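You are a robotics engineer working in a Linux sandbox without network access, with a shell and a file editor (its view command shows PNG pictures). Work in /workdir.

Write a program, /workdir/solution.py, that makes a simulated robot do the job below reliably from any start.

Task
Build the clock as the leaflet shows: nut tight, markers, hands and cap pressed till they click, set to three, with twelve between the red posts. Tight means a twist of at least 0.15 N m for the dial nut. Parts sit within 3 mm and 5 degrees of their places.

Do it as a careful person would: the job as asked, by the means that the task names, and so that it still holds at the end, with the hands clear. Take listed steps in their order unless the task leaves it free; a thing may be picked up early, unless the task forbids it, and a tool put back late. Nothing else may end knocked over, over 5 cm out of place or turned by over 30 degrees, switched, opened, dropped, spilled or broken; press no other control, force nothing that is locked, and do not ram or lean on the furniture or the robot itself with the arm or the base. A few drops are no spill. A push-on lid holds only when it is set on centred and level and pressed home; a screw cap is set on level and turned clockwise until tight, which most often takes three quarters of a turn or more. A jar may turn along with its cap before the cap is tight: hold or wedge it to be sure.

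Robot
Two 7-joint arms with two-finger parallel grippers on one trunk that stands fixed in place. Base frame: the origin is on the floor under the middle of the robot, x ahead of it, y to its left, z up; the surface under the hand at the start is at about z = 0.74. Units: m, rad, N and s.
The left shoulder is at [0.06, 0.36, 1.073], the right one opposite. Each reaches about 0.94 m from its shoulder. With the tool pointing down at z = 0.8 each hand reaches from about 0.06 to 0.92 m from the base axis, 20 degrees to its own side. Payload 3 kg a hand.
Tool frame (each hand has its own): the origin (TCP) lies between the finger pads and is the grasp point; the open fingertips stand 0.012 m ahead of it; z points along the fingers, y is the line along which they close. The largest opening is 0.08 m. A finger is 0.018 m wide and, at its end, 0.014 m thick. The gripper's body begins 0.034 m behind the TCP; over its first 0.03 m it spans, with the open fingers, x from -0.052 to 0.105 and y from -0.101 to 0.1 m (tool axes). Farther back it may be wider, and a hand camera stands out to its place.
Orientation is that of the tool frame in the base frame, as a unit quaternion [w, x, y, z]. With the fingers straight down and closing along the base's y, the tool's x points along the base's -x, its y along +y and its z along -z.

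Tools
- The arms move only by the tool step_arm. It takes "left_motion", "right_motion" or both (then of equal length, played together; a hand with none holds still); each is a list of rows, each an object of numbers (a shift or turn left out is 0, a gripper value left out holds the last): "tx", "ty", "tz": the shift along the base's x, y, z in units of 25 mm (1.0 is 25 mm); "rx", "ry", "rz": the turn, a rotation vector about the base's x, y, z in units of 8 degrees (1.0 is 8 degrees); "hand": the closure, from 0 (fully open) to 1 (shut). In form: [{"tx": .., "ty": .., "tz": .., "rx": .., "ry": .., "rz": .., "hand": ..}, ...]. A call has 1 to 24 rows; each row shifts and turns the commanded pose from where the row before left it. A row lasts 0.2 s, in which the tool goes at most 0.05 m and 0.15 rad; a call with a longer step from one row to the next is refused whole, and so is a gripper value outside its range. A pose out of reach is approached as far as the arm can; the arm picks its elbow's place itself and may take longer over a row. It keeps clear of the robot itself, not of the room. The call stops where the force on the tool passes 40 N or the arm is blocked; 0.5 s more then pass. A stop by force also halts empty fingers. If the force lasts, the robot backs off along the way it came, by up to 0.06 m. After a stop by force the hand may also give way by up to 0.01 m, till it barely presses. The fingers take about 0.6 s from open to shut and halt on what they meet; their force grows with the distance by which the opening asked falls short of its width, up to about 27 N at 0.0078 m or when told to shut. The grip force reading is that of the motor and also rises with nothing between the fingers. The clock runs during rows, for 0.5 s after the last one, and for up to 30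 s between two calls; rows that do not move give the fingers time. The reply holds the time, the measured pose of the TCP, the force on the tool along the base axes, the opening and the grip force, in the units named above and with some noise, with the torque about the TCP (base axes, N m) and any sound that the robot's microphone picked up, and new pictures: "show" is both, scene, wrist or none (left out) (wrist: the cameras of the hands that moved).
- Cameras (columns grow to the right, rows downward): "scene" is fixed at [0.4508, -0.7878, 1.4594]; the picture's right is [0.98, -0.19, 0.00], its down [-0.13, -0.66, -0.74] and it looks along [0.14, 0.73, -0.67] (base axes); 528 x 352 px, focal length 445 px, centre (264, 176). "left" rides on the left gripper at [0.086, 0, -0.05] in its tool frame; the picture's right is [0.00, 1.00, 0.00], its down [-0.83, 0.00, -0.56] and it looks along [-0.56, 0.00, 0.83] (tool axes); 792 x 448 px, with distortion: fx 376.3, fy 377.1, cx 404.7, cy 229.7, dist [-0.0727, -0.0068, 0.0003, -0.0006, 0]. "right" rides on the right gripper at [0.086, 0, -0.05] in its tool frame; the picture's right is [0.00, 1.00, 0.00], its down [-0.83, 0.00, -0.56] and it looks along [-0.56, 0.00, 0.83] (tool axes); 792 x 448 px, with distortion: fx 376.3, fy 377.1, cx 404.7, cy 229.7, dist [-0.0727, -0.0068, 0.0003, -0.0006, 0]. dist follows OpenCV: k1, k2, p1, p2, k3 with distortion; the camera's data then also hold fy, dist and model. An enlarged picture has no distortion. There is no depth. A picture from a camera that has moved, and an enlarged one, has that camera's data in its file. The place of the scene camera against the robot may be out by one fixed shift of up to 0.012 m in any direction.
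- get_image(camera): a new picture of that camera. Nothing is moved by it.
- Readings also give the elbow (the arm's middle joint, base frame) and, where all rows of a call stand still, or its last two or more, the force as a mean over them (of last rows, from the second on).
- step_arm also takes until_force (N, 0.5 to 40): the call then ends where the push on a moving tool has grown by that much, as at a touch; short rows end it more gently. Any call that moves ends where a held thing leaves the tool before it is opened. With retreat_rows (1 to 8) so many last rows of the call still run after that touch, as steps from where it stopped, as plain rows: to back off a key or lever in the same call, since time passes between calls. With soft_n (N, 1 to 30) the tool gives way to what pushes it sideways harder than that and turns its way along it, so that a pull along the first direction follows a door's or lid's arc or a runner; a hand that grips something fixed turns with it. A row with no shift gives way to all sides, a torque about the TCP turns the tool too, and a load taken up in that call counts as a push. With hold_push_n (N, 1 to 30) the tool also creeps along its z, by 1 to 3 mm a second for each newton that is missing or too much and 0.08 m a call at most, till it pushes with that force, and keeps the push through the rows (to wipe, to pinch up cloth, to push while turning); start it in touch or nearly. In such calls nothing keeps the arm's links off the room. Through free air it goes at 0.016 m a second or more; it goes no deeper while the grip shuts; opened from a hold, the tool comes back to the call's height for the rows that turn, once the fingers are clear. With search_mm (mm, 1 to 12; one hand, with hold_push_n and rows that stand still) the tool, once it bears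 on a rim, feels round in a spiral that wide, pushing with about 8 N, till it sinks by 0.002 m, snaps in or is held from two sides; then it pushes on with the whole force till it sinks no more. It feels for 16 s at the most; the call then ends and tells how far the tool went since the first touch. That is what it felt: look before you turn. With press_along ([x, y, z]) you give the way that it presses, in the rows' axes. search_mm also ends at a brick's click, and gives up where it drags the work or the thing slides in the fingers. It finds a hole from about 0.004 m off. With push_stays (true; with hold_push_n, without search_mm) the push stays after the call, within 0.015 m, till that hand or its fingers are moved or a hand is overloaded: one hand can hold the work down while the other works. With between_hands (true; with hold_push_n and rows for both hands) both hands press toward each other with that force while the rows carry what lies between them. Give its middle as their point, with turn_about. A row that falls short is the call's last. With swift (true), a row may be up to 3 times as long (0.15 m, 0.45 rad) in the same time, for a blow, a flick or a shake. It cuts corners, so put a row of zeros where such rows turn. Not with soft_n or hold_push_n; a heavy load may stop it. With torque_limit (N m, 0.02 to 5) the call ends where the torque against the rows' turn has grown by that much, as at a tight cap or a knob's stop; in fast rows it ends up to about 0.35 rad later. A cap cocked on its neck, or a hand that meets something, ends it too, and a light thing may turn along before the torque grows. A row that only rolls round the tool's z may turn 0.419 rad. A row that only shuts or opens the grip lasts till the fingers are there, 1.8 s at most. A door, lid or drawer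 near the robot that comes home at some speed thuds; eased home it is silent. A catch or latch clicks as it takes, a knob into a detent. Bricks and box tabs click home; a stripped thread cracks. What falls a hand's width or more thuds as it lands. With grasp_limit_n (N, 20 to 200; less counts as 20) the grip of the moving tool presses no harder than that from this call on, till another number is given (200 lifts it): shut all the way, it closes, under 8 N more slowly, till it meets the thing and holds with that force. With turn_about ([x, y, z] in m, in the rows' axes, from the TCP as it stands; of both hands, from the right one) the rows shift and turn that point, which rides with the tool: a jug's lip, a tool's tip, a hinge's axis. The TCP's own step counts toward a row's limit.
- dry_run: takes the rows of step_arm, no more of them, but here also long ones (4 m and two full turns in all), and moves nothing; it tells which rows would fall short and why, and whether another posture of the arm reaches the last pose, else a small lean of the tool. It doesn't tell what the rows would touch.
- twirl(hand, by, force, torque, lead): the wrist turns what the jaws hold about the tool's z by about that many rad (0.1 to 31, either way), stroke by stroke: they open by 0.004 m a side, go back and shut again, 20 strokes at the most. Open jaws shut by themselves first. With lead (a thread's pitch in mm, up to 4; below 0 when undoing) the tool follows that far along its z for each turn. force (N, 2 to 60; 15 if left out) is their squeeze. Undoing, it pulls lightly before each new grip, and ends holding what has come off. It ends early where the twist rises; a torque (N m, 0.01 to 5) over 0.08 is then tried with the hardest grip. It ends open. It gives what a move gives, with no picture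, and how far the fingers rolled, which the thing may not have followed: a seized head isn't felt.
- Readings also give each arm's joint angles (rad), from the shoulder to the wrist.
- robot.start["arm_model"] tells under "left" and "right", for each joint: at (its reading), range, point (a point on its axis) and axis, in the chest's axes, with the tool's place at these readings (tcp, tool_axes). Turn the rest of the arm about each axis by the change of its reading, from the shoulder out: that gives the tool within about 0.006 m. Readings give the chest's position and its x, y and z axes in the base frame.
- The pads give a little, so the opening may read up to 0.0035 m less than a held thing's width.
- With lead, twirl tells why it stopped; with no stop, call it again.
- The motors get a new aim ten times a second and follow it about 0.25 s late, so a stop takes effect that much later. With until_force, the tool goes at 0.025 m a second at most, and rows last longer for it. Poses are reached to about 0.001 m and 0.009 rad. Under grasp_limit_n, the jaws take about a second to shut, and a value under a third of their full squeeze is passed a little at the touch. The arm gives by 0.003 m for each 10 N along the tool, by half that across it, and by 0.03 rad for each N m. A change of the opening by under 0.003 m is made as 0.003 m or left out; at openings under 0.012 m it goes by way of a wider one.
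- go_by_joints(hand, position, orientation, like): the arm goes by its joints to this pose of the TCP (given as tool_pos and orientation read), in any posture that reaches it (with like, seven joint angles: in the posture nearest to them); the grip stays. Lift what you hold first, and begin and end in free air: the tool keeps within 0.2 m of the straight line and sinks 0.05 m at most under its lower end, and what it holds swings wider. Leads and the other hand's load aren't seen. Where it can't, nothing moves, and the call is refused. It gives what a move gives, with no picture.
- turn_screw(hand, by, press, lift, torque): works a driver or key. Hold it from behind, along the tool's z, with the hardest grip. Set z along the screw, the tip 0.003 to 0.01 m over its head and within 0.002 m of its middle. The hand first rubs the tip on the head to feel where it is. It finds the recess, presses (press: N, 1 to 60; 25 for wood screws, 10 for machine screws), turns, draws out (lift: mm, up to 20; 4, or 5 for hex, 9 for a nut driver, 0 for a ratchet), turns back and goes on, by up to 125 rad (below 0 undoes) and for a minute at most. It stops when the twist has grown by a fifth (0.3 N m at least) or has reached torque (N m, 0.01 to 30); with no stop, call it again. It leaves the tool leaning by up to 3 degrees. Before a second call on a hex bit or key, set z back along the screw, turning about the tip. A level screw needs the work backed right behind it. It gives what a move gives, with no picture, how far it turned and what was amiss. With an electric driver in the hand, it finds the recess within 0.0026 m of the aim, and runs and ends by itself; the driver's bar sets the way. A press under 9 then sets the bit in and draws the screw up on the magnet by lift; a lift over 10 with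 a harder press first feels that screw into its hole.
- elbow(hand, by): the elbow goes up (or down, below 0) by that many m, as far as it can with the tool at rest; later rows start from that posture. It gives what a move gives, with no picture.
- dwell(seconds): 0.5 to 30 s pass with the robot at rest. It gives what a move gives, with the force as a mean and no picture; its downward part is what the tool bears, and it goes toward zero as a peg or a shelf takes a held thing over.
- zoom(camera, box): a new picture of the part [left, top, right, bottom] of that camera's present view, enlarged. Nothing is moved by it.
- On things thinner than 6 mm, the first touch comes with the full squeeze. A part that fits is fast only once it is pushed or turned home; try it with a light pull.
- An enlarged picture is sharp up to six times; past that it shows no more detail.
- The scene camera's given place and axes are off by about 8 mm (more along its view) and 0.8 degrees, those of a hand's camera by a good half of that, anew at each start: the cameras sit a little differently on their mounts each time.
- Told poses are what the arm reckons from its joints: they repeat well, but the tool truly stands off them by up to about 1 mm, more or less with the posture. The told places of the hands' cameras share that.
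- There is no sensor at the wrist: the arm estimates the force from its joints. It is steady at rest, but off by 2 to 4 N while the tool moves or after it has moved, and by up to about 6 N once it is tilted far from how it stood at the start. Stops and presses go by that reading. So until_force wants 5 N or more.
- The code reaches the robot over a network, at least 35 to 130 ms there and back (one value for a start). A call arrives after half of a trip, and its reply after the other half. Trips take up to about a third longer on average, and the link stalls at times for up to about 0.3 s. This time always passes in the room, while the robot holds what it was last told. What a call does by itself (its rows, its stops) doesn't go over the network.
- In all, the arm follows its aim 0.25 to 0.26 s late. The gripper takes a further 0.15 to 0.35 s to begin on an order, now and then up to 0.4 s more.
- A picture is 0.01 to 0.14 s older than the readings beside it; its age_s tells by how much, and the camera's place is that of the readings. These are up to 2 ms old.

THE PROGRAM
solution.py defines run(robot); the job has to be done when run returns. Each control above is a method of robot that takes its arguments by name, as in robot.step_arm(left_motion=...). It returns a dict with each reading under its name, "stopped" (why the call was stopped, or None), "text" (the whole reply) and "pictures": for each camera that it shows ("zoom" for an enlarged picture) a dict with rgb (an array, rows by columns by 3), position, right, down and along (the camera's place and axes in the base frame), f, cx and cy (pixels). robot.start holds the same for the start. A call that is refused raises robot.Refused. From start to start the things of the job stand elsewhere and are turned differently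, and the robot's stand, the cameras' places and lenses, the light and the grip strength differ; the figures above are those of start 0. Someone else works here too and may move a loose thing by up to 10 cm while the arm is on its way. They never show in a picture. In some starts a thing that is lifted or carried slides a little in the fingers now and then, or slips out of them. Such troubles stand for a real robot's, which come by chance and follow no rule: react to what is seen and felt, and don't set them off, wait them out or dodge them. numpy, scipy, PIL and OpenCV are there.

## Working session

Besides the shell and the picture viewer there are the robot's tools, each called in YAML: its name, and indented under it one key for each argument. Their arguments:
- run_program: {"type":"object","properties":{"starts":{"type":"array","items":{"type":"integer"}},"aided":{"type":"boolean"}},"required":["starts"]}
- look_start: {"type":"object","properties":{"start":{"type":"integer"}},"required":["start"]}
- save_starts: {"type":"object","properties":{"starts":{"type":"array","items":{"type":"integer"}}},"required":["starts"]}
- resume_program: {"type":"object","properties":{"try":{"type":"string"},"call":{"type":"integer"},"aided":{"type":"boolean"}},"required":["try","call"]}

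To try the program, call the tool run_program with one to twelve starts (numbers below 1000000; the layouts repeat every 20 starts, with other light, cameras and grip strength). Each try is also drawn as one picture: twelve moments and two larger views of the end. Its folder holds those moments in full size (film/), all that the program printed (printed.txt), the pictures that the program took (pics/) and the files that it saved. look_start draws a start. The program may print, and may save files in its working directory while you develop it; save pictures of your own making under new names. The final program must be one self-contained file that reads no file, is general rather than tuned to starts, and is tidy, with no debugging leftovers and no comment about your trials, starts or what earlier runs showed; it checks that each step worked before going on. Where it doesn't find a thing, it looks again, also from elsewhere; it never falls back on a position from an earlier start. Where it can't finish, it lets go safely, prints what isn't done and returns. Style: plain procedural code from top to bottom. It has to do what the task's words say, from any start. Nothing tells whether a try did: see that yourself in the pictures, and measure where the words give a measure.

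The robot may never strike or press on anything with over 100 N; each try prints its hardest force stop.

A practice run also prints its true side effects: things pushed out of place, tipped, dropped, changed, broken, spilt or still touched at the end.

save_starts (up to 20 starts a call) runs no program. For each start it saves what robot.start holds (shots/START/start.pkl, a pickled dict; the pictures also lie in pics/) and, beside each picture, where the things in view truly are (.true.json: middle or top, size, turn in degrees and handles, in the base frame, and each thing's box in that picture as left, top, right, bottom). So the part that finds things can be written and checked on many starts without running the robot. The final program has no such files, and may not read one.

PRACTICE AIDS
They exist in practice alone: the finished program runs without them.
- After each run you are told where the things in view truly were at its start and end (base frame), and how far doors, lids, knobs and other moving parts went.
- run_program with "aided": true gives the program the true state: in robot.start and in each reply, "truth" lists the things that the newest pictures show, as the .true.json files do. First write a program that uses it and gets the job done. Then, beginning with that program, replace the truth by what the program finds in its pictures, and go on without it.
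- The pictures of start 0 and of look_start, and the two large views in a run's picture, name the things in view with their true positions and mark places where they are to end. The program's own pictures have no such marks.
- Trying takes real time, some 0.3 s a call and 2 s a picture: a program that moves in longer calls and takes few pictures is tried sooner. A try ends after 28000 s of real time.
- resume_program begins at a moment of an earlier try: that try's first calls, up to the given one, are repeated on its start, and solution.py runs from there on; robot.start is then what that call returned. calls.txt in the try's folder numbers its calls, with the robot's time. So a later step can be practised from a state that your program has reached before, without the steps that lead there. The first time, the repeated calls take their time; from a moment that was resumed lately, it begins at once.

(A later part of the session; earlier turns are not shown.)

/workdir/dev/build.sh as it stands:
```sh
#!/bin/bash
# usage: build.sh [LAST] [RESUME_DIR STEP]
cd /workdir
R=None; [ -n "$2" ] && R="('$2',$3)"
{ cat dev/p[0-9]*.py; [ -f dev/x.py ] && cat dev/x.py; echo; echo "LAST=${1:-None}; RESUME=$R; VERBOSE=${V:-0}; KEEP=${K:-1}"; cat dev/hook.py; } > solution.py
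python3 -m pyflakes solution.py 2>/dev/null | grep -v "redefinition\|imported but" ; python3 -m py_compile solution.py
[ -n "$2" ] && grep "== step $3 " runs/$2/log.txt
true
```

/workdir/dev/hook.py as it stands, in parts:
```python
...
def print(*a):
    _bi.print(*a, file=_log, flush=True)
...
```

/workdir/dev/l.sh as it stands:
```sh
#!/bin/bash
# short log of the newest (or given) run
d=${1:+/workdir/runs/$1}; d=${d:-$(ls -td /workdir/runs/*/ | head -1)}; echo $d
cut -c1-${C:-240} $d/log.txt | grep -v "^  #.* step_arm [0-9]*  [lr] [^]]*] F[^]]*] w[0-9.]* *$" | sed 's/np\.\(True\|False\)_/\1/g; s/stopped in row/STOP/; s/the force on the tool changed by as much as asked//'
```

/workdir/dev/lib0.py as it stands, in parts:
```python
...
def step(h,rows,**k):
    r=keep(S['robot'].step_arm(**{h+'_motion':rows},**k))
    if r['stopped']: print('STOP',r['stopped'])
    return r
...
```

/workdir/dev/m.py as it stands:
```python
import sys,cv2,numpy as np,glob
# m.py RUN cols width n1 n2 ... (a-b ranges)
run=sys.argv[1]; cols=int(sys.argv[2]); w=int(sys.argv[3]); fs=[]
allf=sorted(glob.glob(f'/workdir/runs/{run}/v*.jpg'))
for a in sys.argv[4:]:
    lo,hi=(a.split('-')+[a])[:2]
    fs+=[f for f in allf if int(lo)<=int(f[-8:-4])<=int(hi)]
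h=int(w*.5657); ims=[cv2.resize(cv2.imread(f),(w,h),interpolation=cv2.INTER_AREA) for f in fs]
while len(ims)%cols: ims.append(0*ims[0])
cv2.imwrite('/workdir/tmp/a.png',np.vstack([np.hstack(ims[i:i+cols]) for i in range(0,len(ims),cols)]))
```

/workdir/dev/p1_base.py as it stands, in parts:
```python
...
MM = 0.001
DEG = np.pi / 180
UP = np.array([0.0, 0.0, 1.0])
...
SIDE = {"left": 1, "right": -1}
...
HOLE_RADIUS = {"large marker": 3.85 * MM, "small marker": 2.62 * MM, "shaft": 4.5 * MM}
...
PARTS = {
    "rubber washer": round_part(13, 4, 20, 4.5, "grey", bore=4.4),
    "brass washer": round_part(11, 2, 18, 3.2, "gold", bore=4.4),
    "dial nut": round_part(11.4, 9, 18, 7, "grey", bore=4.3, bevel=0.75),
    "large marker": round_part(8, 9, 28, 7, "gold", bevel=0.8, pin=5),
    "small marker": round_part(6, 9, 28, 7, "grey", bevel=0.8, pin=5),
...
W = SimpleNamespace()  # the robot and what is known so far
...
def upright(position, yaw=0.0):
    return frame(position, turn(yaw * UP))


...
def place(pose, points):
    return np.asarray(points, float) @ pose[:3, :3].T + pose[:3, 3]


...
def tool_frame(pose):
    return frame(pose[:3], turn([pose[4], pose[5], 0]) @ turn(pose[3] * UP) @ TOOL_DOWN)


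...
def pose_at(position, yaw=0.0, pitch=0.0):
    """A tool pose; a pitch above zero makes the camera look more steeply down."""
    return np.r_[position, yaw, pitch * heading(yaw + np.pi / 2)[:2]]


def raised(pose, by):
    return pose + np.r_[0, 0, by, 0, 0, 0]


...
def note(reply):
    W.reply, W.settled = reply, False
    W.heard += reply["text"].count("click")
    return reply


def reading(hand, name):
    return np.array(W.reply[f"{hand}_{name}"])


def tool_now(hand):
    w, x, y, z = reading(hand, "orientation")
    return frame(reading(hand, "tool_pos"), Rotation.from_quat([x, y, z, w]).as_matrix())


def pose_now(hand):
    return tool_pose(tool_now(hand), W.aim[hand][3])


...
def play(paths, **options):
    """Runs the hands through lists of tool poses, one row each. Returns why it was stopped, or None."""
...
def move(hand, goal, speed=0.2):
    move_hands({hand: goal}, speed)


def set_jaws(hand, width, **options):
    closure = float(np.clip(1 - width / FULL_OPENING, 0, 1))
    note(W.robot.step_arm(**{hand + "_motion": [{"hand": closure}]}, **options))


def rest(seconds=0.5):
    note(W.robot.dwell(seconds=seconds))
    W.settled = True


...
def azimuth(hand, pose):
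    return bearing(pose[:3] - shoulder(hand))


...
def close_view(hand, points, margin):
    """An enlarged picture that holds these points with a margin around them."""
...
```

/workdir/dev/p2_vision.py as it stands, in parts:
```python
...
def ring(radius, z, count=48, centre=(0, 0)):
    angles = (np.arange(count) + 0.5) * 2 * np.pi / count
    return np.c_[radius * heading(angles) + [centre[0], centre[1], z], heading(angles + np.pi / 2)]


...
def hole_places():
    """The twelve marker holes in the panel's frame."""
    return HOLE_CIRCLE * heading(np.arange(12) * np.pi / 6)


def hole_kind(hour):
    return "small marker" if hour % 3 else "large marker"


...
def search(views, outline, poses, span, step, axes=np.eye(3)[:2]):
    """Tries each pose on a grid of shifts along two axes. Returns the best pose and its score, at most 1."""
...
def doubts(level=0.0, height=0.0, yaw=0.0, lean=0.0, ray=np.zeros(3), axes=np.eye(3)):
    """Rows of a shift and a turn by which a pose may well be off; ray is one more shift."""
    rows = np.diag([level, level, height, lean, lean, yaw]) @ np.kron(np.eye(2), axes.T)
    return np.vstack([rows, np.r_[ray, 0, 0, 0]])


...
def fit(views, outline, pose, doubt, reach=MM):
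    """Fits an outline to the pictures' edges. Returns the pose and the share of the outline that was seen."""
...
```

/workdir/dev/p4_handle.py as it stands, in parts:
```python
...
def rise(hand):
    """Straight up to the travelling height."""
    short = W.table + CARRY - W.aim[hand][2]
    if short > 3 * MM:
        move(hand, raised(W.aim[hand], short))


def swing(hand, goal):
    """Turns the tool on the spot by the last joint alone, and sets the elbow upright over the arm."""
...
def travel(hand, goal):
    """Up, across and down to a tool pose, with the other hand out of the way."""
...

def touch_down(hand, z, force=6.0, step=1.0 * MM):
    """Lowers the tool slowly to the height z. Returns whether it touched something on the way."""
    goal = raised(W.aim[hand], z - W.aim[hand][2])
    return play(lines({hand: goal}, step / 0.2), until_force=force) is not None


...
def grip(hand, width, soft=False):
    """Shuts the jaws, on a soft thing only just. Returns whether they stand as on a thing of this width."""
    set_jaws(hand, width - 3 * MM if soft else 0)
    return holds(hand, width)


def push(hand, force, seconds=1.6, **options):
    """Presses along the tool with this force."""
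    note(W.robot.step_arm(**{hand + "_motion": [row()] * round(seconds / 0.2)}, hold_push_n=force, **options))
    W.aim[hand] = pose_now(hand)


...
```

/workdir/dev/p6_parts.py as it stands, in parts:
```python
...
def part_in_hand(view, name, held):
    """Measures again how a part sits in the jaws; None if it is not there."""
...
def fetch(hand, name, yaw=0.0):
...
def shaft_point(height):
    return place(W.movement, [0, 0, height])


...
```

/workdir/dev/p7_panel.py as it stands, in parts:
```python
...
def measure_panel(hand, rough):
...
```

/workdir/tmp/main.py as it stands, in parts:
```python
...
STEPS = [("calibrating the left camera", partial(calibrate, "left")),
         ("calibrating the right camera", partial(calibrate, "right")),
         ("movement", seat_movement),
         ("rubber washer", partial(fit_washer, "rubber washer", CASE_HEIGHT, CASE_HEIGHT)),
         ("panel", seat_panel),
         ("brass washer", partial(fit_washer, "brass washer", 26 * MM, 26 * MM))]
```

View /workdir/tmp/a.png

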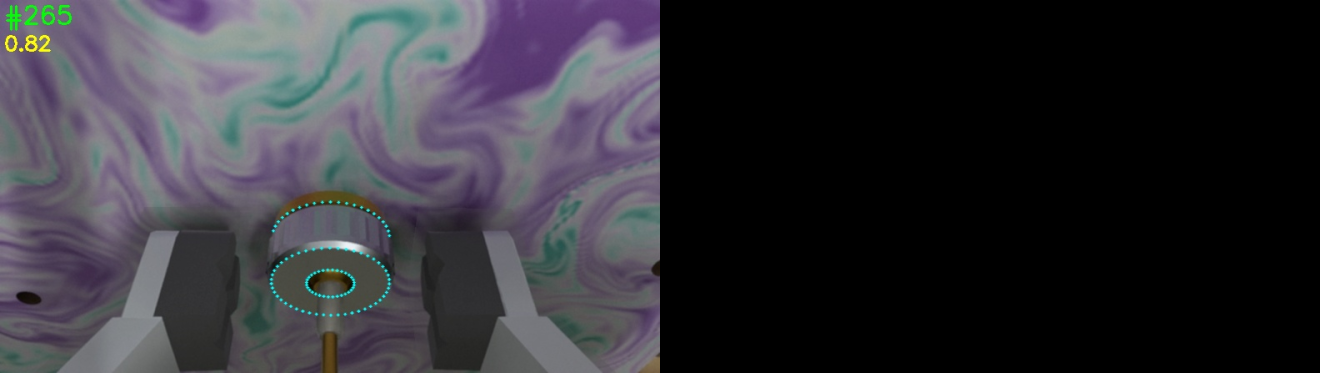

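```bash
cd /workdir; cat >> dev/x.py <<'EOF'

def nut_test3():
    hand = "left"
    r = note(W.robot.twirl(hand=hand, by=31, force=15, torque=0.24, lead=1.0))
    print(r["text"])
    W.aim[hand] = pose_now(hand)
    keep = W.aim[hand].copy()
    move(hand, raised(keep, 0.04))
    goal = pose_at(keep[:3] + 0.04 * UP, 0.0)
    swing(hand, goal)
    move(hand, raised(goal, -0.04))
    grip(hand, 0.022)
    rest()
    print("torque", reading(hand, "wrist_torque"))
    for i in range(14):
        play({hand: [W.aim[hand] + [0, 0, 0, -1 * DEG, 0, 0]]})
        rest()
        print("   ", i, "torque", reading(hand, "wrist_torque"), pose_now(hand)[3] / DEG, W.aim[hand][3] / DEG)
        if abs(reading(hand, "wrist_torque")[2]) > 0.26: break
    set_jaws(hand, 0.035)
    rise(hand)
STEPS[8] = ("nut test", nut_test3)
EOF
dev/build.sh 9 016_start14 8
```

```text
== step 8 end call 262
```

resume_program:
  try: "016_start14"
  call: 262

```text
start 14: the program ran to its end; ended at 499 s after 4 calls; force stops 0; side effects: ck nut is still touched; picture: runs/018_start14/film.png
truly, at the start (base frame, m): clock cradle middle [0.593, -0.047, 0.772], turned -89.0 degrees; clock movement middle [0.373, -0.304, 0.78], turned -90.0 degrees; rubber washer middle [0.56, 0.264, 0.758], turned -90.0 degrees; poured panel middle [0.584, -0.327, 0.792], turned -89.0 degrees; brass washer middle [0.56, 0.21, 0.757], turned -90.0 degrees; dial nut middle [0.546, 0.164, 0.753], turned 83.0 degrees; large marker middle [0.405, 0.264, 0.761], turned -90.0 degrees; small marker middle [0.449, 0.264, 0.761], turned -90.0 degrees; small marker middle [0.449, 0.218, 0.761], turned -90.0 degrees; large marker middle [0.405, 0.218, 0.761], turned -90.0 degrees; small marker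 middle [0.449, 0.172, 0.761], turned -90.0 degrees; small marker middle [0.449, 0.126, 0.761], turned -90.0 degrees; large marker middle [0.405, 0.172, 0.761], turned -90.0 degrees; small marker middle [0.493, 0.264, 0.761], turned -90.0 degrees; small marker middle [0.493, 0.218, 0.761], turned -90.0 degrees; large marker middle [0.405, 0.126, 0.761], turned -90.0 degrees
truly, at the end (base frame, m): clock cradle middle [0.607, -0.015, 0.772], turned -87.0 degrees; clock movement middle [0.617, -0.015, 0.804], turned -88.0 degrees; poured panel middle [0.606, -0.016, 0.797], turned -87.0 degrees; brass washer middle [0.607, -0.015, 0.801], turned -91.0 degrees; dial nut middle [0.607, -0.015, 0.807], turned 116.0 degrees; large marker middle [0.404, 0.265, 0.761], turned -89.0 degrees; small marker middle [0.448, 0.266, 0.761], turned -89.0 degrees; small marker middle [0.449, 0.22, 0.761], turned -89.0 degrees; large marker middle [0.405, 0.219, 0.761], turned -89.0 degrees; small marker middle [0.45, 0.174, 0.761], turned -89.0 degrees; small marker middle [0.45, 0.128, 0.761], turned -89.0 degrees; large marker middle [0.406, 0.173, 0.761], turned -89.0 degrees; small marker middle [0.492, 0.267, 0.761], turned -89.0 degrees; small marker middle [0.493, 0.221, 0.761], turned -89.0 degrees; large marker middle [0.406, 0.127, 0.761], turned -89.0 degrees; small marker middle [0.493, 0.175, 0.761], turned -89.0 degrees
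FAILED
```

```bash
cd /workdir; cat runs/018_start14/log.txt | cut -c1-720
```

```text
== step 8 nut test call 262 real 0 elbow y 0.00
  #263 t491 twirl 0 {'by': 31, 'force': 15, 'torque': 0.24, 'lead': 1.0} l [592.9 -46.6 816.2] F[-0. -0.  0.] w35.5 fingers rolled: 17.104 strokes: 6
time: 490.8
left_tool_pos: [0.5929, -0.0466, 0.8162]
left_orientation: [-0.006, 0.771, -0.637, -0.002]
left_contact_force: [-0.1, -0.1, 0.0]
left_mean force: [0.15, -0.1, -0.07]
left_wrist_torque: [-0.13, -0.02, -0.02]
left_grip_width: 0.0355
left_grasp_force: 0.1
left_joint angles: [-0.003, 0.92, 0.778, 1.667, -0.806, 0.906, -3.417]
left_elbow: [0.347, 0.303, 1.218]
right_tool_pos: [0.3616, -0.4401, 1.0498]
right_orientation: [0.0, 0.002, 1.0, -0.001]
right_contact_force: [1.0, -0.8, -0.1]
right_mean force: [0.83, -0.81, -0.01]
right_wrist_torque: [0.12, 0.17, 0.0]
right_grip_width: 0.0797
right_grasp_force: 0.1
right_joint angles: [0.04, -0.778, -0.288, 2.794, -0.225, 1.115, -0.063]
right_elbow: [-0.105, -0.39, 1.3529]
chest position: [0.0002, 0.0001, 1.073]
chest axes: [[1.0, 0.0, 0.0], [0.0, 1.0, 0.0], [0.0, 0.0, 1.0]]
fingers rolled: 17.104
strokes: 6
  #264 t492 step_arm 2  l [592.9 -45.7 855.6] F[-0. -0. -1.] w35.5 
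  #265 t498 go_by_joints 0 [ 0.79  0.64 -0.15  1.72  0.13  0.79  0.57] l [592.5 -46.7 856.7] F[-0. -0. -0.] w35.5 
  #266 t499 step_arm 2  l [593.6 -47.2 824. ] F[-5.  2. 14.] w36.0 
Traceback (most recent call last):
  File "solution.py", line 1419, in run
    step()
    ~~~~^^
  File "solution.py", line 1339, in nut_test3
    move(hand, raised(goal, -0.04))
    ~~~~^^^^^^^^^^^^^^^^^^^^^^^^^^^
  File "solution.py", line 208, in move
    move_hands({hand: goal}, speed)
    ~~~~~~~~~~^^^^^^^^^^^^^^^^^^^^^
  File "solution.py", line 203, in move_hands
    raise Trouble(f"the {hand} hand fell short of its goal")
<run_path>.Trouble: the left hand fell short of its goal
```

View /workdir/runs/018_start14/film.png

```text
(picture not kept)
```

```bash
cd /workdir; cat >> dev/x.py <<'EOF'

def nut_test3():
    hand = "left"
    for i in range(4):
        r = note(W.robot.twirl(hand=hand, by=31, force=15, torque=0.24, lead=1.0))
        print([l for l in r["text"].split("\n") if not l.startswith(("left_", "right_", "chest"))], r["stopped"], reading(hand, "elbow"), list(r))
        if r["stopped"] or r["strokes"] < 4: break
    W.aim[hand] = pose_now(hand)
    W.aim[hand][3] = SIDE[hand] * reading(hand, "joint angles")[6] + azimuth(hand, W.aim[hand])
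    W.aim[hand] = pose_now(hand)
    print(W.aim[hand][3:] / DEG, reading(hand, "joint angles"))
    close_view(hand, shaft_point(35 * MM), 30 * MM)
    if W.aim[hand][3] < -200 * DEG:
        move(hand, W.aim[hand] + [0, 0, 0, 60 * DEG, 0, 0])
    grip(hand, 0.022)
    rest()
    print("torque", reading(hand, "wrist_torque"))
    for i in range(14):
        play({hand: [W.aim[hand] + [0, 0, 0, -1 * DEG, 0, 0]]})
        rest()
        print("   ", i, "torque", reading(hand, "wrist_torque"), pose_now(hand)[3] / DEG, W.aim[hand][3] / DEG)
        if abs(reading(hand, "wrist_torque")[2]) > 0.26: break
    set_jaws(hand, 0.035)
    rise(hand)
STEPS[8] = ("nut test", nut_test3)
EOF
dev/build.sh 9 016_start14 8
```

```text
== step 8 end call 262
```

resume_program:
  try: "016_start14"
  call: 262

```text
start 14: the program ran to its end; ended at 560 s after 37 calls; force stops 0; side effects: none; picture: runs/019_start14/film.png
truly, at the start (base frame, m): clock cradle middle [0.593, -0.047, 0.772], turned -89.0 degrees; clock movement middle [0.373, -0.304, 0.78], turned -90.0 degrees; rubber washer middle [0.56, 0.264, 0.758], turned -90.0 degrees; poured panel middle [0.584, -0.327, 0.792], turned -89.0 degrees; brass washer middle [0.56, 0.21, 0.757], turned -90.0 degrees; dial nut middle [0.546, 0.164, 0.753], turned 83.0 degrees; large marker middle [0.405, 0.264, 0.761], turned -90.0 degrees; small marker middle [0.449, 0.264, 0.761], turned -90.0 degrees; small marker middle [0.449, 0.218, 0.761], turned -90.0 degrees; large marker middle [0.405, 0.218, 0.761], turned -90.0 degrees; small marker middle [0.449, 0.172, 0.761], turned -90.0 degrees; small marker middle [0.449, 0.126, 0.761], turned -90.0 degrees; large marker middle [0.405, 0.172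, 0.761], turned -90.0 degrees; small marker middle [0.493, 0.264, 0.761], turned -90.0 degrees; small marker middle [0.493, 0.218, 0.761], turned -90.0 degrees; large marker middle [0.405, 0.126, 0.761], turned -90.0 degrees
truly, at the end (base frame, m): clock cradle middle [0.593, -0.047, 0.772], turned -90.0 degrees; clock movement middle [0.602, -0.047, 0.804], turned -91.0 degrees; poured panel middle [0.592, -0.046, 0.797], turned -90.0 degrees; brass washer middle [0.592, -0.047, 0.801], turned -92.0 degrees; dial nut middle [0.593, -0.047, 0.807], turned 49.0 degrees; large marker middle [0.405, 0.264, 0.761], turned -90.0 degrees; small marker middle [0.449, 0.264, 0.761], turned -90.0 degrees; small marker middle [0.449, 0.218, 0.761], turned -90.0 degrees; large marker middle [0.405, 0.218, 0.761], turned -90.0 degrees; small marker middle [0.449, 0.172, 0.761], turned -90.0 degrees; small marker middle [0.449, 0.126, 0.761], turned -90.0 degrees; large marker middle [0.405, 0.172, 0.761], turned -90.0 degrees; small marker middle [0.493, 0.264, 0.761], turned -90.0 degrees; small marker middle [0.493, 0.218, 0.761], turned -90.0 degrees; large marker middle [0.405, 0.126, 0.761], turned -90.0 degrees; small marker middle [0.493, 0.172, 0.761], turned -90.0 degrees
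```

```bash
cd /workdir; cat runs/019_start14/log.txt | cut -c1-920 | grep -v "step_arm 1  l"
```

```text
== step 8 nut test call 262 real 0 elbow y 0.00
  #263 t492 twirl 0 {'by': 31, 'force': 15, 'torque': 0.24, 'lead': 1.0} l [592.9 -46.8 816.9] F[0. 0. 1.] w34.8 fingers rolled: 17.104 strokes: 6
['time: 492.1', 'fingers rolled: 17.104', 'strokes: 6'] None [0.35 0.3  1.22] ['stopped', 'text', 'time', 'left_tool_pos', 'left_orientation', 'left_contact_force', 'left_mean force', 'left_wrist_torque', 'left_grip_width', 'left_grasp_force', 'left_joint angles', 'left_elbow', 'right_tool_pos', 'right_orientation', 'right_contact_force', 'right_mean force', 'right_wrist_torque', 'right_grip_width', 'right_grasp_force', 'right_joint angles', 'right_elbow', 'chest position', 'chest axes', 'fingers rolled', 'strokes', 'pictures']
  #264 t527 twirl 0 {'by': 31, 'force': 15, 'torque': 0.24, 'lead': 1.0} l [593.4 -46.9 817.1] F[ 1. -1. -0.] w34.6 fingers rolled: 3.211 strokes: 4 stopped: the twist at the wrist rose to the torque asked for
['time: 527.1', 'fingers rolled: 3.211', 'strokes: 4', 'stopped: the twist at the wrist rose to the torque asked for'] the twist at the wrist rose to the torque asked for [0.3  0.23 1.25] ['stopped', 'text', 'time', 'left_tool_pos', 'left_orientation', 'left_contact_force', 'left_mean force', 'left_wrist_torque', 'left_grip_width', 'left_grasp_force', 'left_joint angles', 'left_elbow', 'right_tool_pos', 'right_orientation', 'right_contact_force', 'right_mean force', 'right_wrist_torque', 'right_grip_width', 'right_grasp_force', 'right_joint angles', 'right_elbow', 'chest position', 'chest axes', 'fingers rolled', 'strokes', 'pictures']
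[-85.38   1.12   0.37] [ 0.41  0.74  0.28  1.69 -0.29  0.77 -0.66]
  #267 t530 step_arm 1{'hand': 1.0}  l [593.5 -46.9 817.1] F[ 1. -1. -0.] w21.4 
torque [0.   0.08 0.12]
    0 torque [-0.11  0.1   0.14] -86.27344175893982 -86.37991555839517
    1 torque [-0.07  0.18  0.12] -87.00005731140624 -87.37991555839517
    2 torque [0.06 0.14 0.09] -88.37929394344776 -88.37991555839517
    3 torque [-0.07 -0.04  0.14] -89.10920017086251 -89.37991555839517
    4 torque [-0.02  0.15  0.22] -90.3241619614083 -90.37991555839517
    5 torque [-0.2  -0.12  0.16] -91.13453281971589 -91.37991555839517
    6 torque [-0.18 -0.2   0.1 ] -91.94479021468092 -92.37991555839517
    7 torque [-0.13 -0.12  0.16] -93.32408777752299 -93.37991555839517
    8 torque [-0.14 -0.06  0.07] -93.9722131799707 -94.37991555839518
    9 torque [-0.13 -0.16  0.12] -95.26766032070232 -95.37991555839518
    10 torque [-0.14 -0.08  0.21] -96.16187177314625 -96.37991555839518
    11 torque [-0.22 -0.16  0.17] -97.05659854254667 -97.37991555839518
    12 torque [-0.24 -0.25  0.25] -98.18854782207329 -98.37991555839518
    13 torque [0.07 0.04 0.24] -99.00883401072842 -99.37991555839518
  #297 t558 step_arm 1{'hand': 0.5625}  l [593.5 -46.3 817.3] F[-1. -0. -2.] w35.5 
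  #298 t559 step_arm 2  l [593.4 -45.6 879.3] F[-0. -0. -2.] w35.5 
== step 9 end call 299
```

```bash
cd /workdir; cat >> dev/x.py <<'EOF'

def twist(hand, n=8):
    out = []
    for _ in range(n):
        rest(); out.append(reading(hand, "wrist_torque")[2])
    return np.mean(out), np.std(out)

def nut_test4():
    hand = "left"
    move(hand, pose_at([0.5934, -0.0467, 0.83], W.aim[hand][3]), 0.1)
    move(hand, pose_at([0.5934, -0.0467, 0.8168], W.aim[hand][3]), 0.02)
    print("free", twist(hand))
    grip(hand, 0.022)
    print("gripped", twist(hand))
    for i in range(12):
        play({hand: [W.aim[hand] + [0, 0, 0, -2.5 * DEG, 0, 0]]})
        t = twist(hand, 5)
        print("   ", i, "torque", np.round(t, 3), round(pose_now(hand)[3] / DEG, 1), round(W.aim[hand][3] / DEG, 1), W.reply["text"].split("\n")[-1][:80])
    set_jaws(hand, 0.035)
    print("free", twist(hand))
    rise(hand)
STEPS += [("nut test", nut_test4)]
EOF
dev/build.sh 10 019_start14 9
```

```text
== step 9 end call 299
```

resume_program:
  try: "019_start14"
  call: 299

```text
start 14: the program ran to its end; ended at 667 s after 102 calls; force stops 0; side effects: none; picture: runs/020_start14/film.png
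truly, at the start (base frame, m): clock cradle middle [0.593, -0.047, 0.772], turned -89.0 degrees; clock movement middle [0.373, -0.304, 0.78], turned -90.0 degrees; rubber washer middle [0.56, 0.264, 0.758], turned -90.0 degrees; poured panel middle [0.584, -0.327, 0.792], turned -89.0 degrees; brass washer middle [0.56, 0.21, 0.757], turned -90.0 degrees; dial nut middle [0.546, 0.164, 0.753], turned 83.0 degrees; large marker middle [0.405, 0.264, 0.761], turned -90.0 degrees; small marker middle [0.449, 0.264, 0.761], turned -90.0 degrees; small marker middle [0.449, 0.218, 0.761], turned -90.0 degrees; large marker middle [0.405, 0.218, 0.761], turned -90.0 degrees; small marker middle [0.449, 0.172, 0.761], turned -90.0 degrees; small marker middle [0.449, 0.126, 0.761], turned -90.0 degrees; large marker middle [0.405, 0.172, 0.761], turned -90.0 degrees; small marker middle [0.493, 0.264, 0.761], turned -90.0 degrees; small marker middle [0.493, 0.218, 0.761], turned -90.0 degrees; large marker middle [0.405, 0.126, 0.761], turned -90.0 degrees
truly, at the end (base frame, m): clock cradle middle [0.593, -0.046, 0.772], turned -90.0 degrees; clock movement middle [0.603, -0.047, 0.804], turned -91.0 degrees; poured panel middle [0.593, -0.046, 0.797], turned -90.0 degrees; brass washer middle [0.593, -0.047, 0.801], turned -92.0 degrees; dial nut middle [0.594, -0.047, 0.807], turned 45.0 degrees; large marker middle [0.405, 0.264, 0.761], turned -90.0 degrees; small marker middle [0.449, 0.264, 0.761], turned -90.0 degrees; small marker middle [0.449, 0.218, 0.761], turned -90.0 degrees; large marker middle [0.405, 0.218, 0.761], turned -90.0 degrees; small marker middle [0.449, 0.172, 0.761], turned -90.0 degrees; small marker middle [0.449, 0.126, 0.761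], turned -90.0 degrees; large marker middle [0.405, 0.172, 0.761], turned -90.0 degrees; small marker middle [0.493, 0.264, 0.761], turned -90.0 degrees; small marker middle [0.493, 0.218, 0.761], turned -90.0 degrees; large marker middle [0.405, 0.126, 0.761], turned -90.0 degrees; small marker middle [0.493, 0.172, 0.761], turned -90.0 degrees
```

```bash
cd /workdir; cat runs/020_start14/log.txt | cut -c1-200 | grep -v "step_arm 1  l"
```

```text
== step 9 nut test call 299 real 0 elbow y 0.00
  #300 t561 step_arm 3  l [593.4 -47.2 830.6] F[ 1.  0. -0.] w35.5 
  #301 t563 step_arm 4  l [593.9 -47.1 817.4] F[1. 1. 0.] w35.5 
free (np.float64(0.14375000000000002), np.float64(0.008569568250501302))
  #310 t572 step_arm 1{'hand': 1.0}  l [593.4 -47.  817.4] F[-2.  2.  1.] w21.4 
gripped (np.float64(0.2225), np.float64(0.050435602504580034))
    0 torque [0.2  0.03] -101.8 -102.0 chest axes: [[1.0, 0.0, 0.0], [0.0, 1.0, 0.0], [0.0, 0.0, 1.0]]
    1 torque [0.22 0.04] -104.4 -104.5 chest axes: [[1.0, 0.0, 0.0], [0.0, 1.0, 0.0], [0.0, 0.0, 1.0]]
    2 torque [0.27 0.04] -106.9 -107.0 chest axes: [[1.0, 0.0, 0.0], [0.0, 1.0, 0.0], [0.0, 0.0, 1.0]]
    3 torque [0.22 0.03] -109.2 -109.5 chest axes: [[1.0, 0.0, 0.0001], [0.0, 1.0, 0.0], [-0.0001, 0.0, 1.0]]
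    4 torque [0.22 0.07] -111.9 -112.0 chest axes: [[1.0, 0.0, 0.0], [0.0, 1.0, 0.0], [0.0, 0.0, 1.0]]
    5 torque [0.19 0.06] -114.2 -114.5 chest axes: [[1.0, 0.0, 0.0001], [0.0, 1.0, 0.0], [-0.0001, 0.0, 1.0]]
    6 torque [0.14 0.04] -116.7 -117.0 chest axes: [[1.0, 0.0, 0.0001], [0.0, 1.0, 0.0], [-0.0001, 0.0, 1.0]]
    7 torque [-0.01  0.03] -119.3 -119.5 chest axes: [[1.0, 0.0, 0.0001], [0.0, 1.0, -0.0001], [-0.0001, 0.0001, 1.0]]
    8 torque [0.02 0.04] -121.8 -122.0 chest axes: [[1.0, 0.0, 0.0001], [0.0, 1.0, 0.0], [-0.0001, 0.0, 1.0]]
    9 torque [-0.01  0.02] -124.5 -124.5 chest axes: [[1.0, 0.0, 0.0001], [0.0, 1.0, 0.0], [-0.0001, 0.0, 1.0]]
    10 torque [-0.04  0.05] -127.1 -127.0 chest axes: [[1.0, 0.0, 0.0], [0.0, 1.0, 0.0], [0.0, 0.0, 1.0]]
    11 torque [-0.11  0.04] -129.4 -129.5 chest axes: [[1.0, 0.0, 0.0], [0.0, 1.0, 0.0], [0.0, 0.0, 1.0]]
  #391 t656 step_arm 1{'hand': 0.5625}  l [593.2 -47.  817.1] F[-0.  0. -0.] w35.5 
free (np.float64(-0.00375), np.float64(0.011110243021644487))
  #400 t666 step_arm 2  l [593.7 -46.7 879.6] F[ 0. -1. -2.] w35.5 
== step 10 end call 401
```

```bash
cd /workdir; cat >> dev/x.py <<'EOF'

def nut_test5():
    hand = "left"
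    yaw0 = -40 * DEG
    move(hand, pose_at([0.5934, -0.0467, 0.88], yaw0), 0.1)
    move(hand, pose_at([0.5934, -0.0467, 0.83], yaw0), 0.1)
    move(hand, pose_at([0.5934, -0.0467, 0.8168], yaw0), 0.02)
    for shut in (0, 1):
        for limit in ((0.05, 0.1, 0.15) if not shut else (0.15, 0.25, 0.35, 0.5, 0.7)):
            if shut: grip(hand, 0.022)
            before = reading(hand, "wrist_torque")[2]
            start = W.aim[hand].copy()
            stopped = play({hand: [start + [0, 0, 0, -3 * DEG * (k + 1), 0, 0] for k in range(10)]}, torque_limit=limit)
            print("   shut", shut, limit, "turned", round((pose_now(hand)[3] - start[3]) / DEG, 1), before, reading(hand, "wrist_torque")[2], reading(hand, "grasp_force"), stopped and stopped[:80])
            if shut: set_jaws(hand, 0.035)
            move(hand, pose_at([0.5934, -0.0467, 0.8168], yaw0), 0.02)
    rise(hand)
STEPS[9] = ("nut test", nut_test5)
EOF
dev/build.sh 10 019_start14 9
```

```text
== step 9 end call 299
```

resume_program:
  try: "019_start14"
  call: 299

```text
start 14: the program ran to its end; ended at 604 s after 31 calls; force stops 0; side effects: none; picture: runs/021_start14/film.png
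truly, at the start (base frame, m): clock cradle middle [0.593, -0.047, 0.772], turned -89.0 degrees; clock movement middle [0.373, -0.304, 0.78], turned -90.0 degrees; rubber washer middle [0.56, 0.264, 0.758], turned -90.0 degrees; poured panel middle [0.584, -0.327, 0.792], turned -89.0 degrees; brass washer middle [0.56, 0.21, 0.757], turned -90.0 degrees; dial nut middle [0.546, 0.164, 0.753], turned 83.0 degrees; large marker middle [0.405, 0.264, 0.761], turned -90.0 degrees; small marker middle [0.449, 0.264, 0.761], turned -90.0 degrees; small marker middle [0.449, 0.218, 0.761], turned -90.0 degrees; large marker middle [0.405, 0.218, 0.761], turned -90.0 degrees; small marker middle [0.449, 0.172, 0.761], turned -90.0 degrees; small marker middle [0.449, 0.126, 0.761], turned -90.0 degrees; large marker middle [0.405, 0.172, 0.761], turned -90.0 degrees; small marker middle [0.493, 0.264, 0.761], turned -90.0 degrees; small marker middle [0.493, 0.218, 0.761], turned -90.0 degrees; large marker middle [0.405, 0.126, 0.761], turned -90.0 degrees
truly, at the end (base frame, m): clock cradle middle [0.592, -0.047, 0.772], turned -90.0 degrees; clock movement middle [0.602, -0.047, 0.804], turned -91.0 degrees; poured panel middle [0.592, -0.047, 0.797], turned -90.0 degrees; brass washer middle [0.592, -0.047, 0.801], turned -92.0 degrees; dial nut middle [0.592, -0.047, 0.807], turned 47.0 degrees; large marker middle [0.405, 0.264, 0.761], turned -90.0 degrees; small marker middle [0.449, 0.264, 0.761], turned -90.0 degrees; small marker middle [0.449, 0.218, 0.761], turned -90.0 degrees; large marker middle [0.405, 0.218, 0.761], turned -90.0 degrees; small marker middle [0.449, 0.172, 0.761], turned -90.0 degrees; small marker middle [0.449, 0.126, 0.761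], turned -90.0 degrees; large marker middle [0.405, 0.172, 0.761], turned -90.0 degrees; small marker middle [0.493, 0.264, 0.761], turned -90.0 degrees; small marker middle [0.493, 0.218, 0.761], turned -90.0 degrees; large marker middle [0.405, 0.126, 0.761], turned -90.0 degrees; small marker middle [0.493, 0.172, 0.761], turned -90.0 degrees
```

```bash
cd /workdir; cat runs/021_start14/log.txt | cut -c1-200 | grep -v "  #"
```

```text
== step 9 nut test call 299 real 0 elbow y 0.00
   shut 0 0.05 turned -30.0 0.16 -0.03 0.0 None
   shut 0 0.1 turned -1.7 -0.03 -0.02 0.0 stopped in row 2 (left hand): the torque grew by the amount asked; the commanded
   shut 0 0.15 turned -30.3 0.05 0.05 0.1 None
   shut 1 0.15 turned -1.0 0.1 -0.04 37.4 stopped in row 2 (left hand): the torque grew by the amount asked; the commanded
   shut 1 0.25 turned -2.5 -0.03 -0.16 38.5 stopped in row 3 (left hand): the torque grew by the amount asked; the commanded
   shut 1 0.35 turned -21.8 0.06 -0.02 37.8 stopped in row 9 (left hand): the torque grew by the amount asked; the commanded
   shut 1 0.5 turned -22.8 -0.02 0.03 37.8 stopped in row 9 (left hand): the torque grew by the amount asked; the commanded
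   shut 1 0.7 turned -29.5 0.06 0.31 38.9 None
== step 10 end call 330
```

```bash
cd /workdir
cat > dev/x.py <<'EOF'

def again(step):
    def go():
        for _ in range(3):
            try:
                return step()
            except Trouble as trouble:
                print("TROUBLE", trouble); W.views.clear()
    return go

def neutral():
    rise("left")
    move("left", raised(W.aim["left"], 0.08))
    swing("left", pose_at(W.aim["left"][:3]))
    W.panel = measure_panel("left", W.panel)
    W.filled = set()
    W.views.clear()

def holes_outline(hours, eye):
    return np.vstack([ring(HOLE_RADIUS[hole_kind(hour)], 0, 24, hole_places()[hour]) for hour in hours])

def set_marker(hour):
    hand, name = "left", hole_kind(hour)
    part = PARTS[name]
    held = fetch(hand, name)
    panel, views = W.panel, []
    outline = partial(holes_outline, [hour])
    for gap in (50 * MM, 8 * MM):
        hole = place(panel, hole_places()[hour])
        goal = pose_at(np.zeros(3))
        goal[:3] = hole - place(tool_frame(goal) @ held, [0, 0, -part.height])
        travel(hand, raised(goal, gap + part.pin))
        views.append(close_view(hand, [hole, place(tool_now(hand), held[:3, 3])], 14 * MM))
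        panel = search(views[-1:], outline, [panel], 4 * MM, 0.4 * MM)[0]
        panel, seen = fit(views, outline, panel, doubts(MM, MM), 0.6 * MM)
        print("   hole", hour, place(panel, hole_places()[hour]) * 1000, (panel - W.panel)[:3, 3] * 1000, round(seen, 2))
    held = part_in_hand(views[-1], name, held)
    goal[:3] = 0
    goal[:3] = place(panel, hole_places()[hour]) - place(tool_frame(goal) @ held, [0, 0, -part.height])
    move(hand, raised(goal, part.pin + 2 * MM), 0.03)
    heard = W.heard
    touch_down(hand, goal[2] - 2 * MM)
    print("   down", (pose_now(hand) - goal)[:3] * 1000, W.heard - heard)
    if pose_now(hand)[2] > goal[2] + 3.5 * MM:
        push(hand, 20, search_mm=3)
    else:
        push(hand, 20)
    print("   pushed", (pose_now(hand) - goal)[:3] * 1000, W.heard - heard)
    set_jaws(hand, 2 * part.radius + 10 * MM)
    move(hand, raised(W.aim[hand], 20 * MM), 0.1)
    view = close_view(hand, hole, 20 * MM)
    pose, seen = fit([view], partial(round_outline, part), upright(place(panel, hole_places()[hour]) + part.height * UP), doubts(0.2 * MM, MM))
    print("   sits", (pose[:3, 3] - place(panel, hole_places()[hour])) * 1000, seen)
    W.views.clear()

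STEPS += [None] * 3 + [("neutral", neutral)] + [(f"marker {h}", again(partial(set_marker, h))) for h in (0, 3, 6, 9, 1, 2, 4, 5, 7, 8, 10, 11)]
STEPS[6:9] = [("x", None)] * 3
EOF
sed -i 's/^def touch_down/def touch_down/' dev/p4_handle.py; dev/build.sh 12 019_start14 9
```

```text
== step 9 end call 299
```

resume_program:
  try: "019_start14"
  call: 299

```text
start 14: the program ran to its end; ended at 698 s after 141 calls; force stops 0; side effects: ck mark9 is still touched; picture: runs/022_start14/film.png
truly, at the start (base frame, m): clock cradle middle [0.593, -0.047, 0.772], turned -89.0 degrees; clock movement middle [0.373, -0.304, 0.78], turned -90.0 degrees; rubber washer middle [0.56, 0.264, 0.758], turned -90.0 degrees; poured panel middle [0.584, -0.327, 0.792], turned -89.0 degrees; brass washer middle [0.56, 0.21, 0.757], turned -90.0 degrees; dial nut middle [0.546, 0.164, 0.753], turned 83.0 degrees; large marker middle [0.405, 0.264, 0.761], turned -90.0 degrees; small marker middle [0.449, 0.264, 0.761], turned -90.0 degrees; small marker middle [0.449, 0.218, 0.761], turned -90.0 degrees; large marker middle [0.405, 0.218, 0.761], turned -90.0 degrees; small marker middle [0.449, 0.172, 0.761], turned -90.0 degrees; small marker middle [0.449, 0.126, 0.761], turned -90.0 degrees; large marker middle [0.405, 0.172, 0.761], turned -90.0 degrees; small marker middle [0.493, 0.264, 0.761], turned -90.0 degrees; small marker middle [0.493, 0.218, 0.761], turned -90.0 degrees; large marker middle [0.405, 0.126, 0.761], turned -90.0 degrees
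truly, at the end (base frame, m): clock cradle middle [0.592, -0.047, 0.772], turned -90.0 degrees; clock movement middle [0.602, -0.047, 0.804], turned -91.0 degrees; poured panel middle [0.592, -0.046, 0.797], turned -90.0 degrees; brass washer middle [0.592, -0.047, 0.801], turned -91.0 degrees; dial nut middle [0.593, -0.047, 0.807], turned 49.0 degrees; large marker middle [0.665, -0.046, 0.802], turned -89.0 degrees; small marker middle [0.449, 0.264, 0.761], turned -90.0 degrees; small marker middle [0.449, 0.218, 0.761], turned -90.0 degrees; large marker middle [0.595, 0.166, 0.757], turned -92.0 degrees; small marker middle [0.449, 0.172, 0.761], turned -90.0 degrees; small marker middle [0.449, 0.126, 0.761], turned -90.0 degrees; large marker middle [0.592, 0.026, 0.802], turned -90.0 degrees; small marker middle [0.493, 0.264, 0.761], turned -90.0 degrees; small marker middle [0.493, 0.218, 0.761], turned -90.0 degrees; large marker middle [0.596, 0.028, 0.863], turned -90.0 degrees; small marker middle [0.493, 0.172, 0.761], turned -90.0 degrees
```

```bash
cd /workdir; dev/l.sh 022_start14; ls runs/022_start14/*.jpg | tr '\n' ' ' | sed 's/runs.022_start14.//g'
```

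```text
/workdir/runs/022_start14
== step 9 neutral call 299 real 0 elbow y 0.00
  #301 t564 go_by_joints 0 [ 0.61  0.48  0.05  1.69 -0.03  0.97  0.67] l [593.3 -47.  959.9] F[ 1.  0. -1.] w35.5 
   panel [592.35 -45.57 800.48] [-0.15 -0.15  0.39] 0.94
== step 10 marker 0 call 304 real 3 elbow y 0.26
  #311 t571 step_arm 1{'hand': 0.65}  l [ 530.3  169.6 1020. ] F[ 0.  0. -0.] w28.3 
   part large marker [406.1  264.59 766.51] 0.95 [True, True]
  #319 t580 step_arm 8 {'until_force': 6.0} l [406.  264.3 771.9] F[-1.  1.  0.] w28.3 
  #320 t581 step_arm 1{'hand': 1.0}  l [406.  264.3 771.8] F[-1.  1.  0.] w14.4 
   grip [-0.08  0.28  5.29]
   hole 0 [665.04 -45.   800.46] [-0.3   0.08 -0.21] 1.0
   hole 0 [665.1  -44.8  800.23] [-0.24  0.28 -0.45] 1.0
   held [-0.48  0.39  5.26] was [-0.08  0.    5.29] [ 0.   -0.79 -0.  ] 0.6
  #332 t594 step_arm 9 {'until_force': 6.0} l [665.8 -45.1 814.7] F[1. 1. 4.] w14.4 
   down [1.27 0.07 0.22] 0
  #333 t597 step_arm 8 {'hold_push_n': 20} l [666.2 -45.1 813.3] F[-5.  6. 19.] w14.4 heard: snap
   pushed [ 1.67  0.07 -1.18] 0
  #334 t599 step_arm 1{'hand': 0.675}  l [666.  -45.1 813.2] F[-0.  0. -1.] w26.4 
TROUBLE the left hand fell short of its goal
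  #343 t606 step_arm 1{'hand': 0.65}  l [ 530.3  170.4 1020.2] F[ 0. -0. -2.] w26.4 
   part large marker [405.55 218.53 767.34] 0.98 [True, True]
  #351 t614 step_arm 8 {'until_force': 6.0} l [405.6 218.7 772.1] F[-0.  0. -2.] w26.4 
  #352 t615 step_arm 1{'hand': 1.0}  l [405.5 218.7 772.1] F[-0. -0. -2.] w14.4 
   grip [-0.07 -0.19  4.76]
   hole 0 [661.48 -46.5  800.43] [-3.87 -1.42 -0.25] 0.38
   hole 0 [663.32 -48.32 800.16] [-2.03 -3.25 -0.51] 0.27
   held [-0.72  0.3   4.73] was [-0.07  0.    4.76] [ 0.   -0.59 -0.  ] 0.67
TROUBLE the left hand fell short of its goal
TROUBLE the left hand fell short of its goal
== step 11 marker 3 call 365 real 44 elbow y 0.35
  #373 t634 step_arm 1{'hand': 0.65}  l [ 530.4  169.1 1021.3] F[-0.  0. -1.] w28.3 heard: thud
   part large marker [405.85 172.71 766.99] 0.98 [True, True]
  #381 t642 step_arm 8 {'until_force': 6.0} l [406.6 173.  771.9] F[ 0. -0. -1.] w28.3 
  #382 t644 step_arm 1{'hand': 1.0}  l [406.6 173.  771.8] F[ 0. -0. -1.] w14.4 
   grip [ 0.83 -0.19  4.81]
   hole 3 [591.98  27.73 800.13] [ 0.13  0.3  -0.17] 1.0
   hole 3 [592.11  27.75 799.91] [ 0.26  0.32 -0.38] 1.0
   held [-0.26  0.32  4.76] was [0.83 0.   4.81] [ 0.  -1.2  0. ] 0.6
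  #394 t657 step_arm 9 {'until_force': 6.0} l [592.4  27.6 813.7] F[-0.  0.  1.] w14.4 STOP 9 (left hand): the force on the tool changed by as much as was asked; the commanded pose now lies on the row's line, as far along as the t
   down [0.78 0.19 0.03] 0
  #395 t659 step_arm 8 {'hold_push_n': 20} l [593.   27.  812.5] F[-5.  4. 19.] w14.4 
   pushed [ 1.38 -0.41 -1.17] 0
  #396 t661 step_arm 1{'hand': 0.675}  l [592.9  27.  812.6] F[-1. -1.  0.] w26.4 heard: snap
TROUBLE the left hand fell short of its goal
  #412 t673 go_by_joints 0 [0.54 0.3  0.12 1.72 0.13 1.33 0.61] l [ 520.   -20.9 1040.1] F[-0.  0. -2.] w26.4 
  #418 t676 step_arm 1{'hand': 0.65}  l [ 520.1  -20.8 1040. ] F[ 0.  0. -2.] w26.4 
   part large marker [405.91 126.6  767.24] 0.85 [True, True]
  #426 t684 step_arm 8 {'until_force': 6.0} l [406.3 126.8 772.6] F[ 1.  1. -1.] w26.4 
  #427 t686 step_arm 1{'hand': 1.0}  l [406.3 126.9 772.5] F[ 1.  1. -1.] w14.4 
   grip [ 0.39 -0.3   5.26]
   hole 3 [594.42  25.48 800.41] [ 2.56 -1.95  0.12] 0.38
   hole 3 [598.13  28.85 800.64] [6.27 1.42 0.34] 0.11
   held [-0.44  0.38  5.24] was [0.39 0.   5.26] [ 0.   -0.68 -0.  ] 0.73
TROUBLE the left hand fell short of its goal
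TROUBLE the left hand fell short of its goal
== step 12 end call 440
v0304.jpg v0310.jpg v0314.jpg v0317.jpg v0327.jpg v0330.jpg v0342.jpg v0346.jpg v0349.jpg v0359.jpg v0362.jpg v0372.jpg v0376.jpg v0379.jpg v0389.jpg v0392.jpg v0404.jpg v0410.jpg v0417.jpg v0421.jpg v0424.jpg v0434.jpg v0437.jpg 
```

```bash
cd /workdir; grep -A3 "#333\|#395" runs/022_start14/log.txt | cut -c1-200;  grep -A3 "#362\|#363" runs/022_start14/log.txt | cut -c1-200; python3 dev/m.py 022_start14 3 660 314-330 372 404 434
```

```text
  #333 t597 step_arm 8 {'hold_push_n': 20} l [666.2 -45.1 813.3] F[-5.  6. 19.] w14.4 heard: snap
   pushed [ 1.67  0.07 -1.18] 0
  #334 t599 step_arm 1{'hand': 0.675}  l [666.  -45.1 813.2] F[-0.  0. -1.] w26.4 
  #335 t600 step_arm 2  l [664.5 -44.8 822.1] F[0. 0. 0.] w26.4 
--
  #395 t659 step_arm 8 {'hold_push_n': 20} l [593.   27.  812.5] F[-5.  4. 19.] w14.4 
   pushed [ 1.38 -0.41 -1.17] 0
  #396 t661 step_arm 1{'hand': 0.675}  l [592.9  27.  812.6] F[-1. -1.  0.] w26.4 heard: snap
  #397 t662 step_arm 2  l [591.8  28.1 822.4] F[ 1.  1. -0.] w26.4 
  #363 t626 step_arm 2  l [662.5 -48.1 827.6] F[-5.  4. 12.] w14.4 
TROUBLE the left hand fell short of its goal
  #364 t627 step_arm 2  l [662.4 -48.4 872.3] F[ 1.  0. -1.] w14.4 
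TROUBLE the left hand fell short of its goal
```

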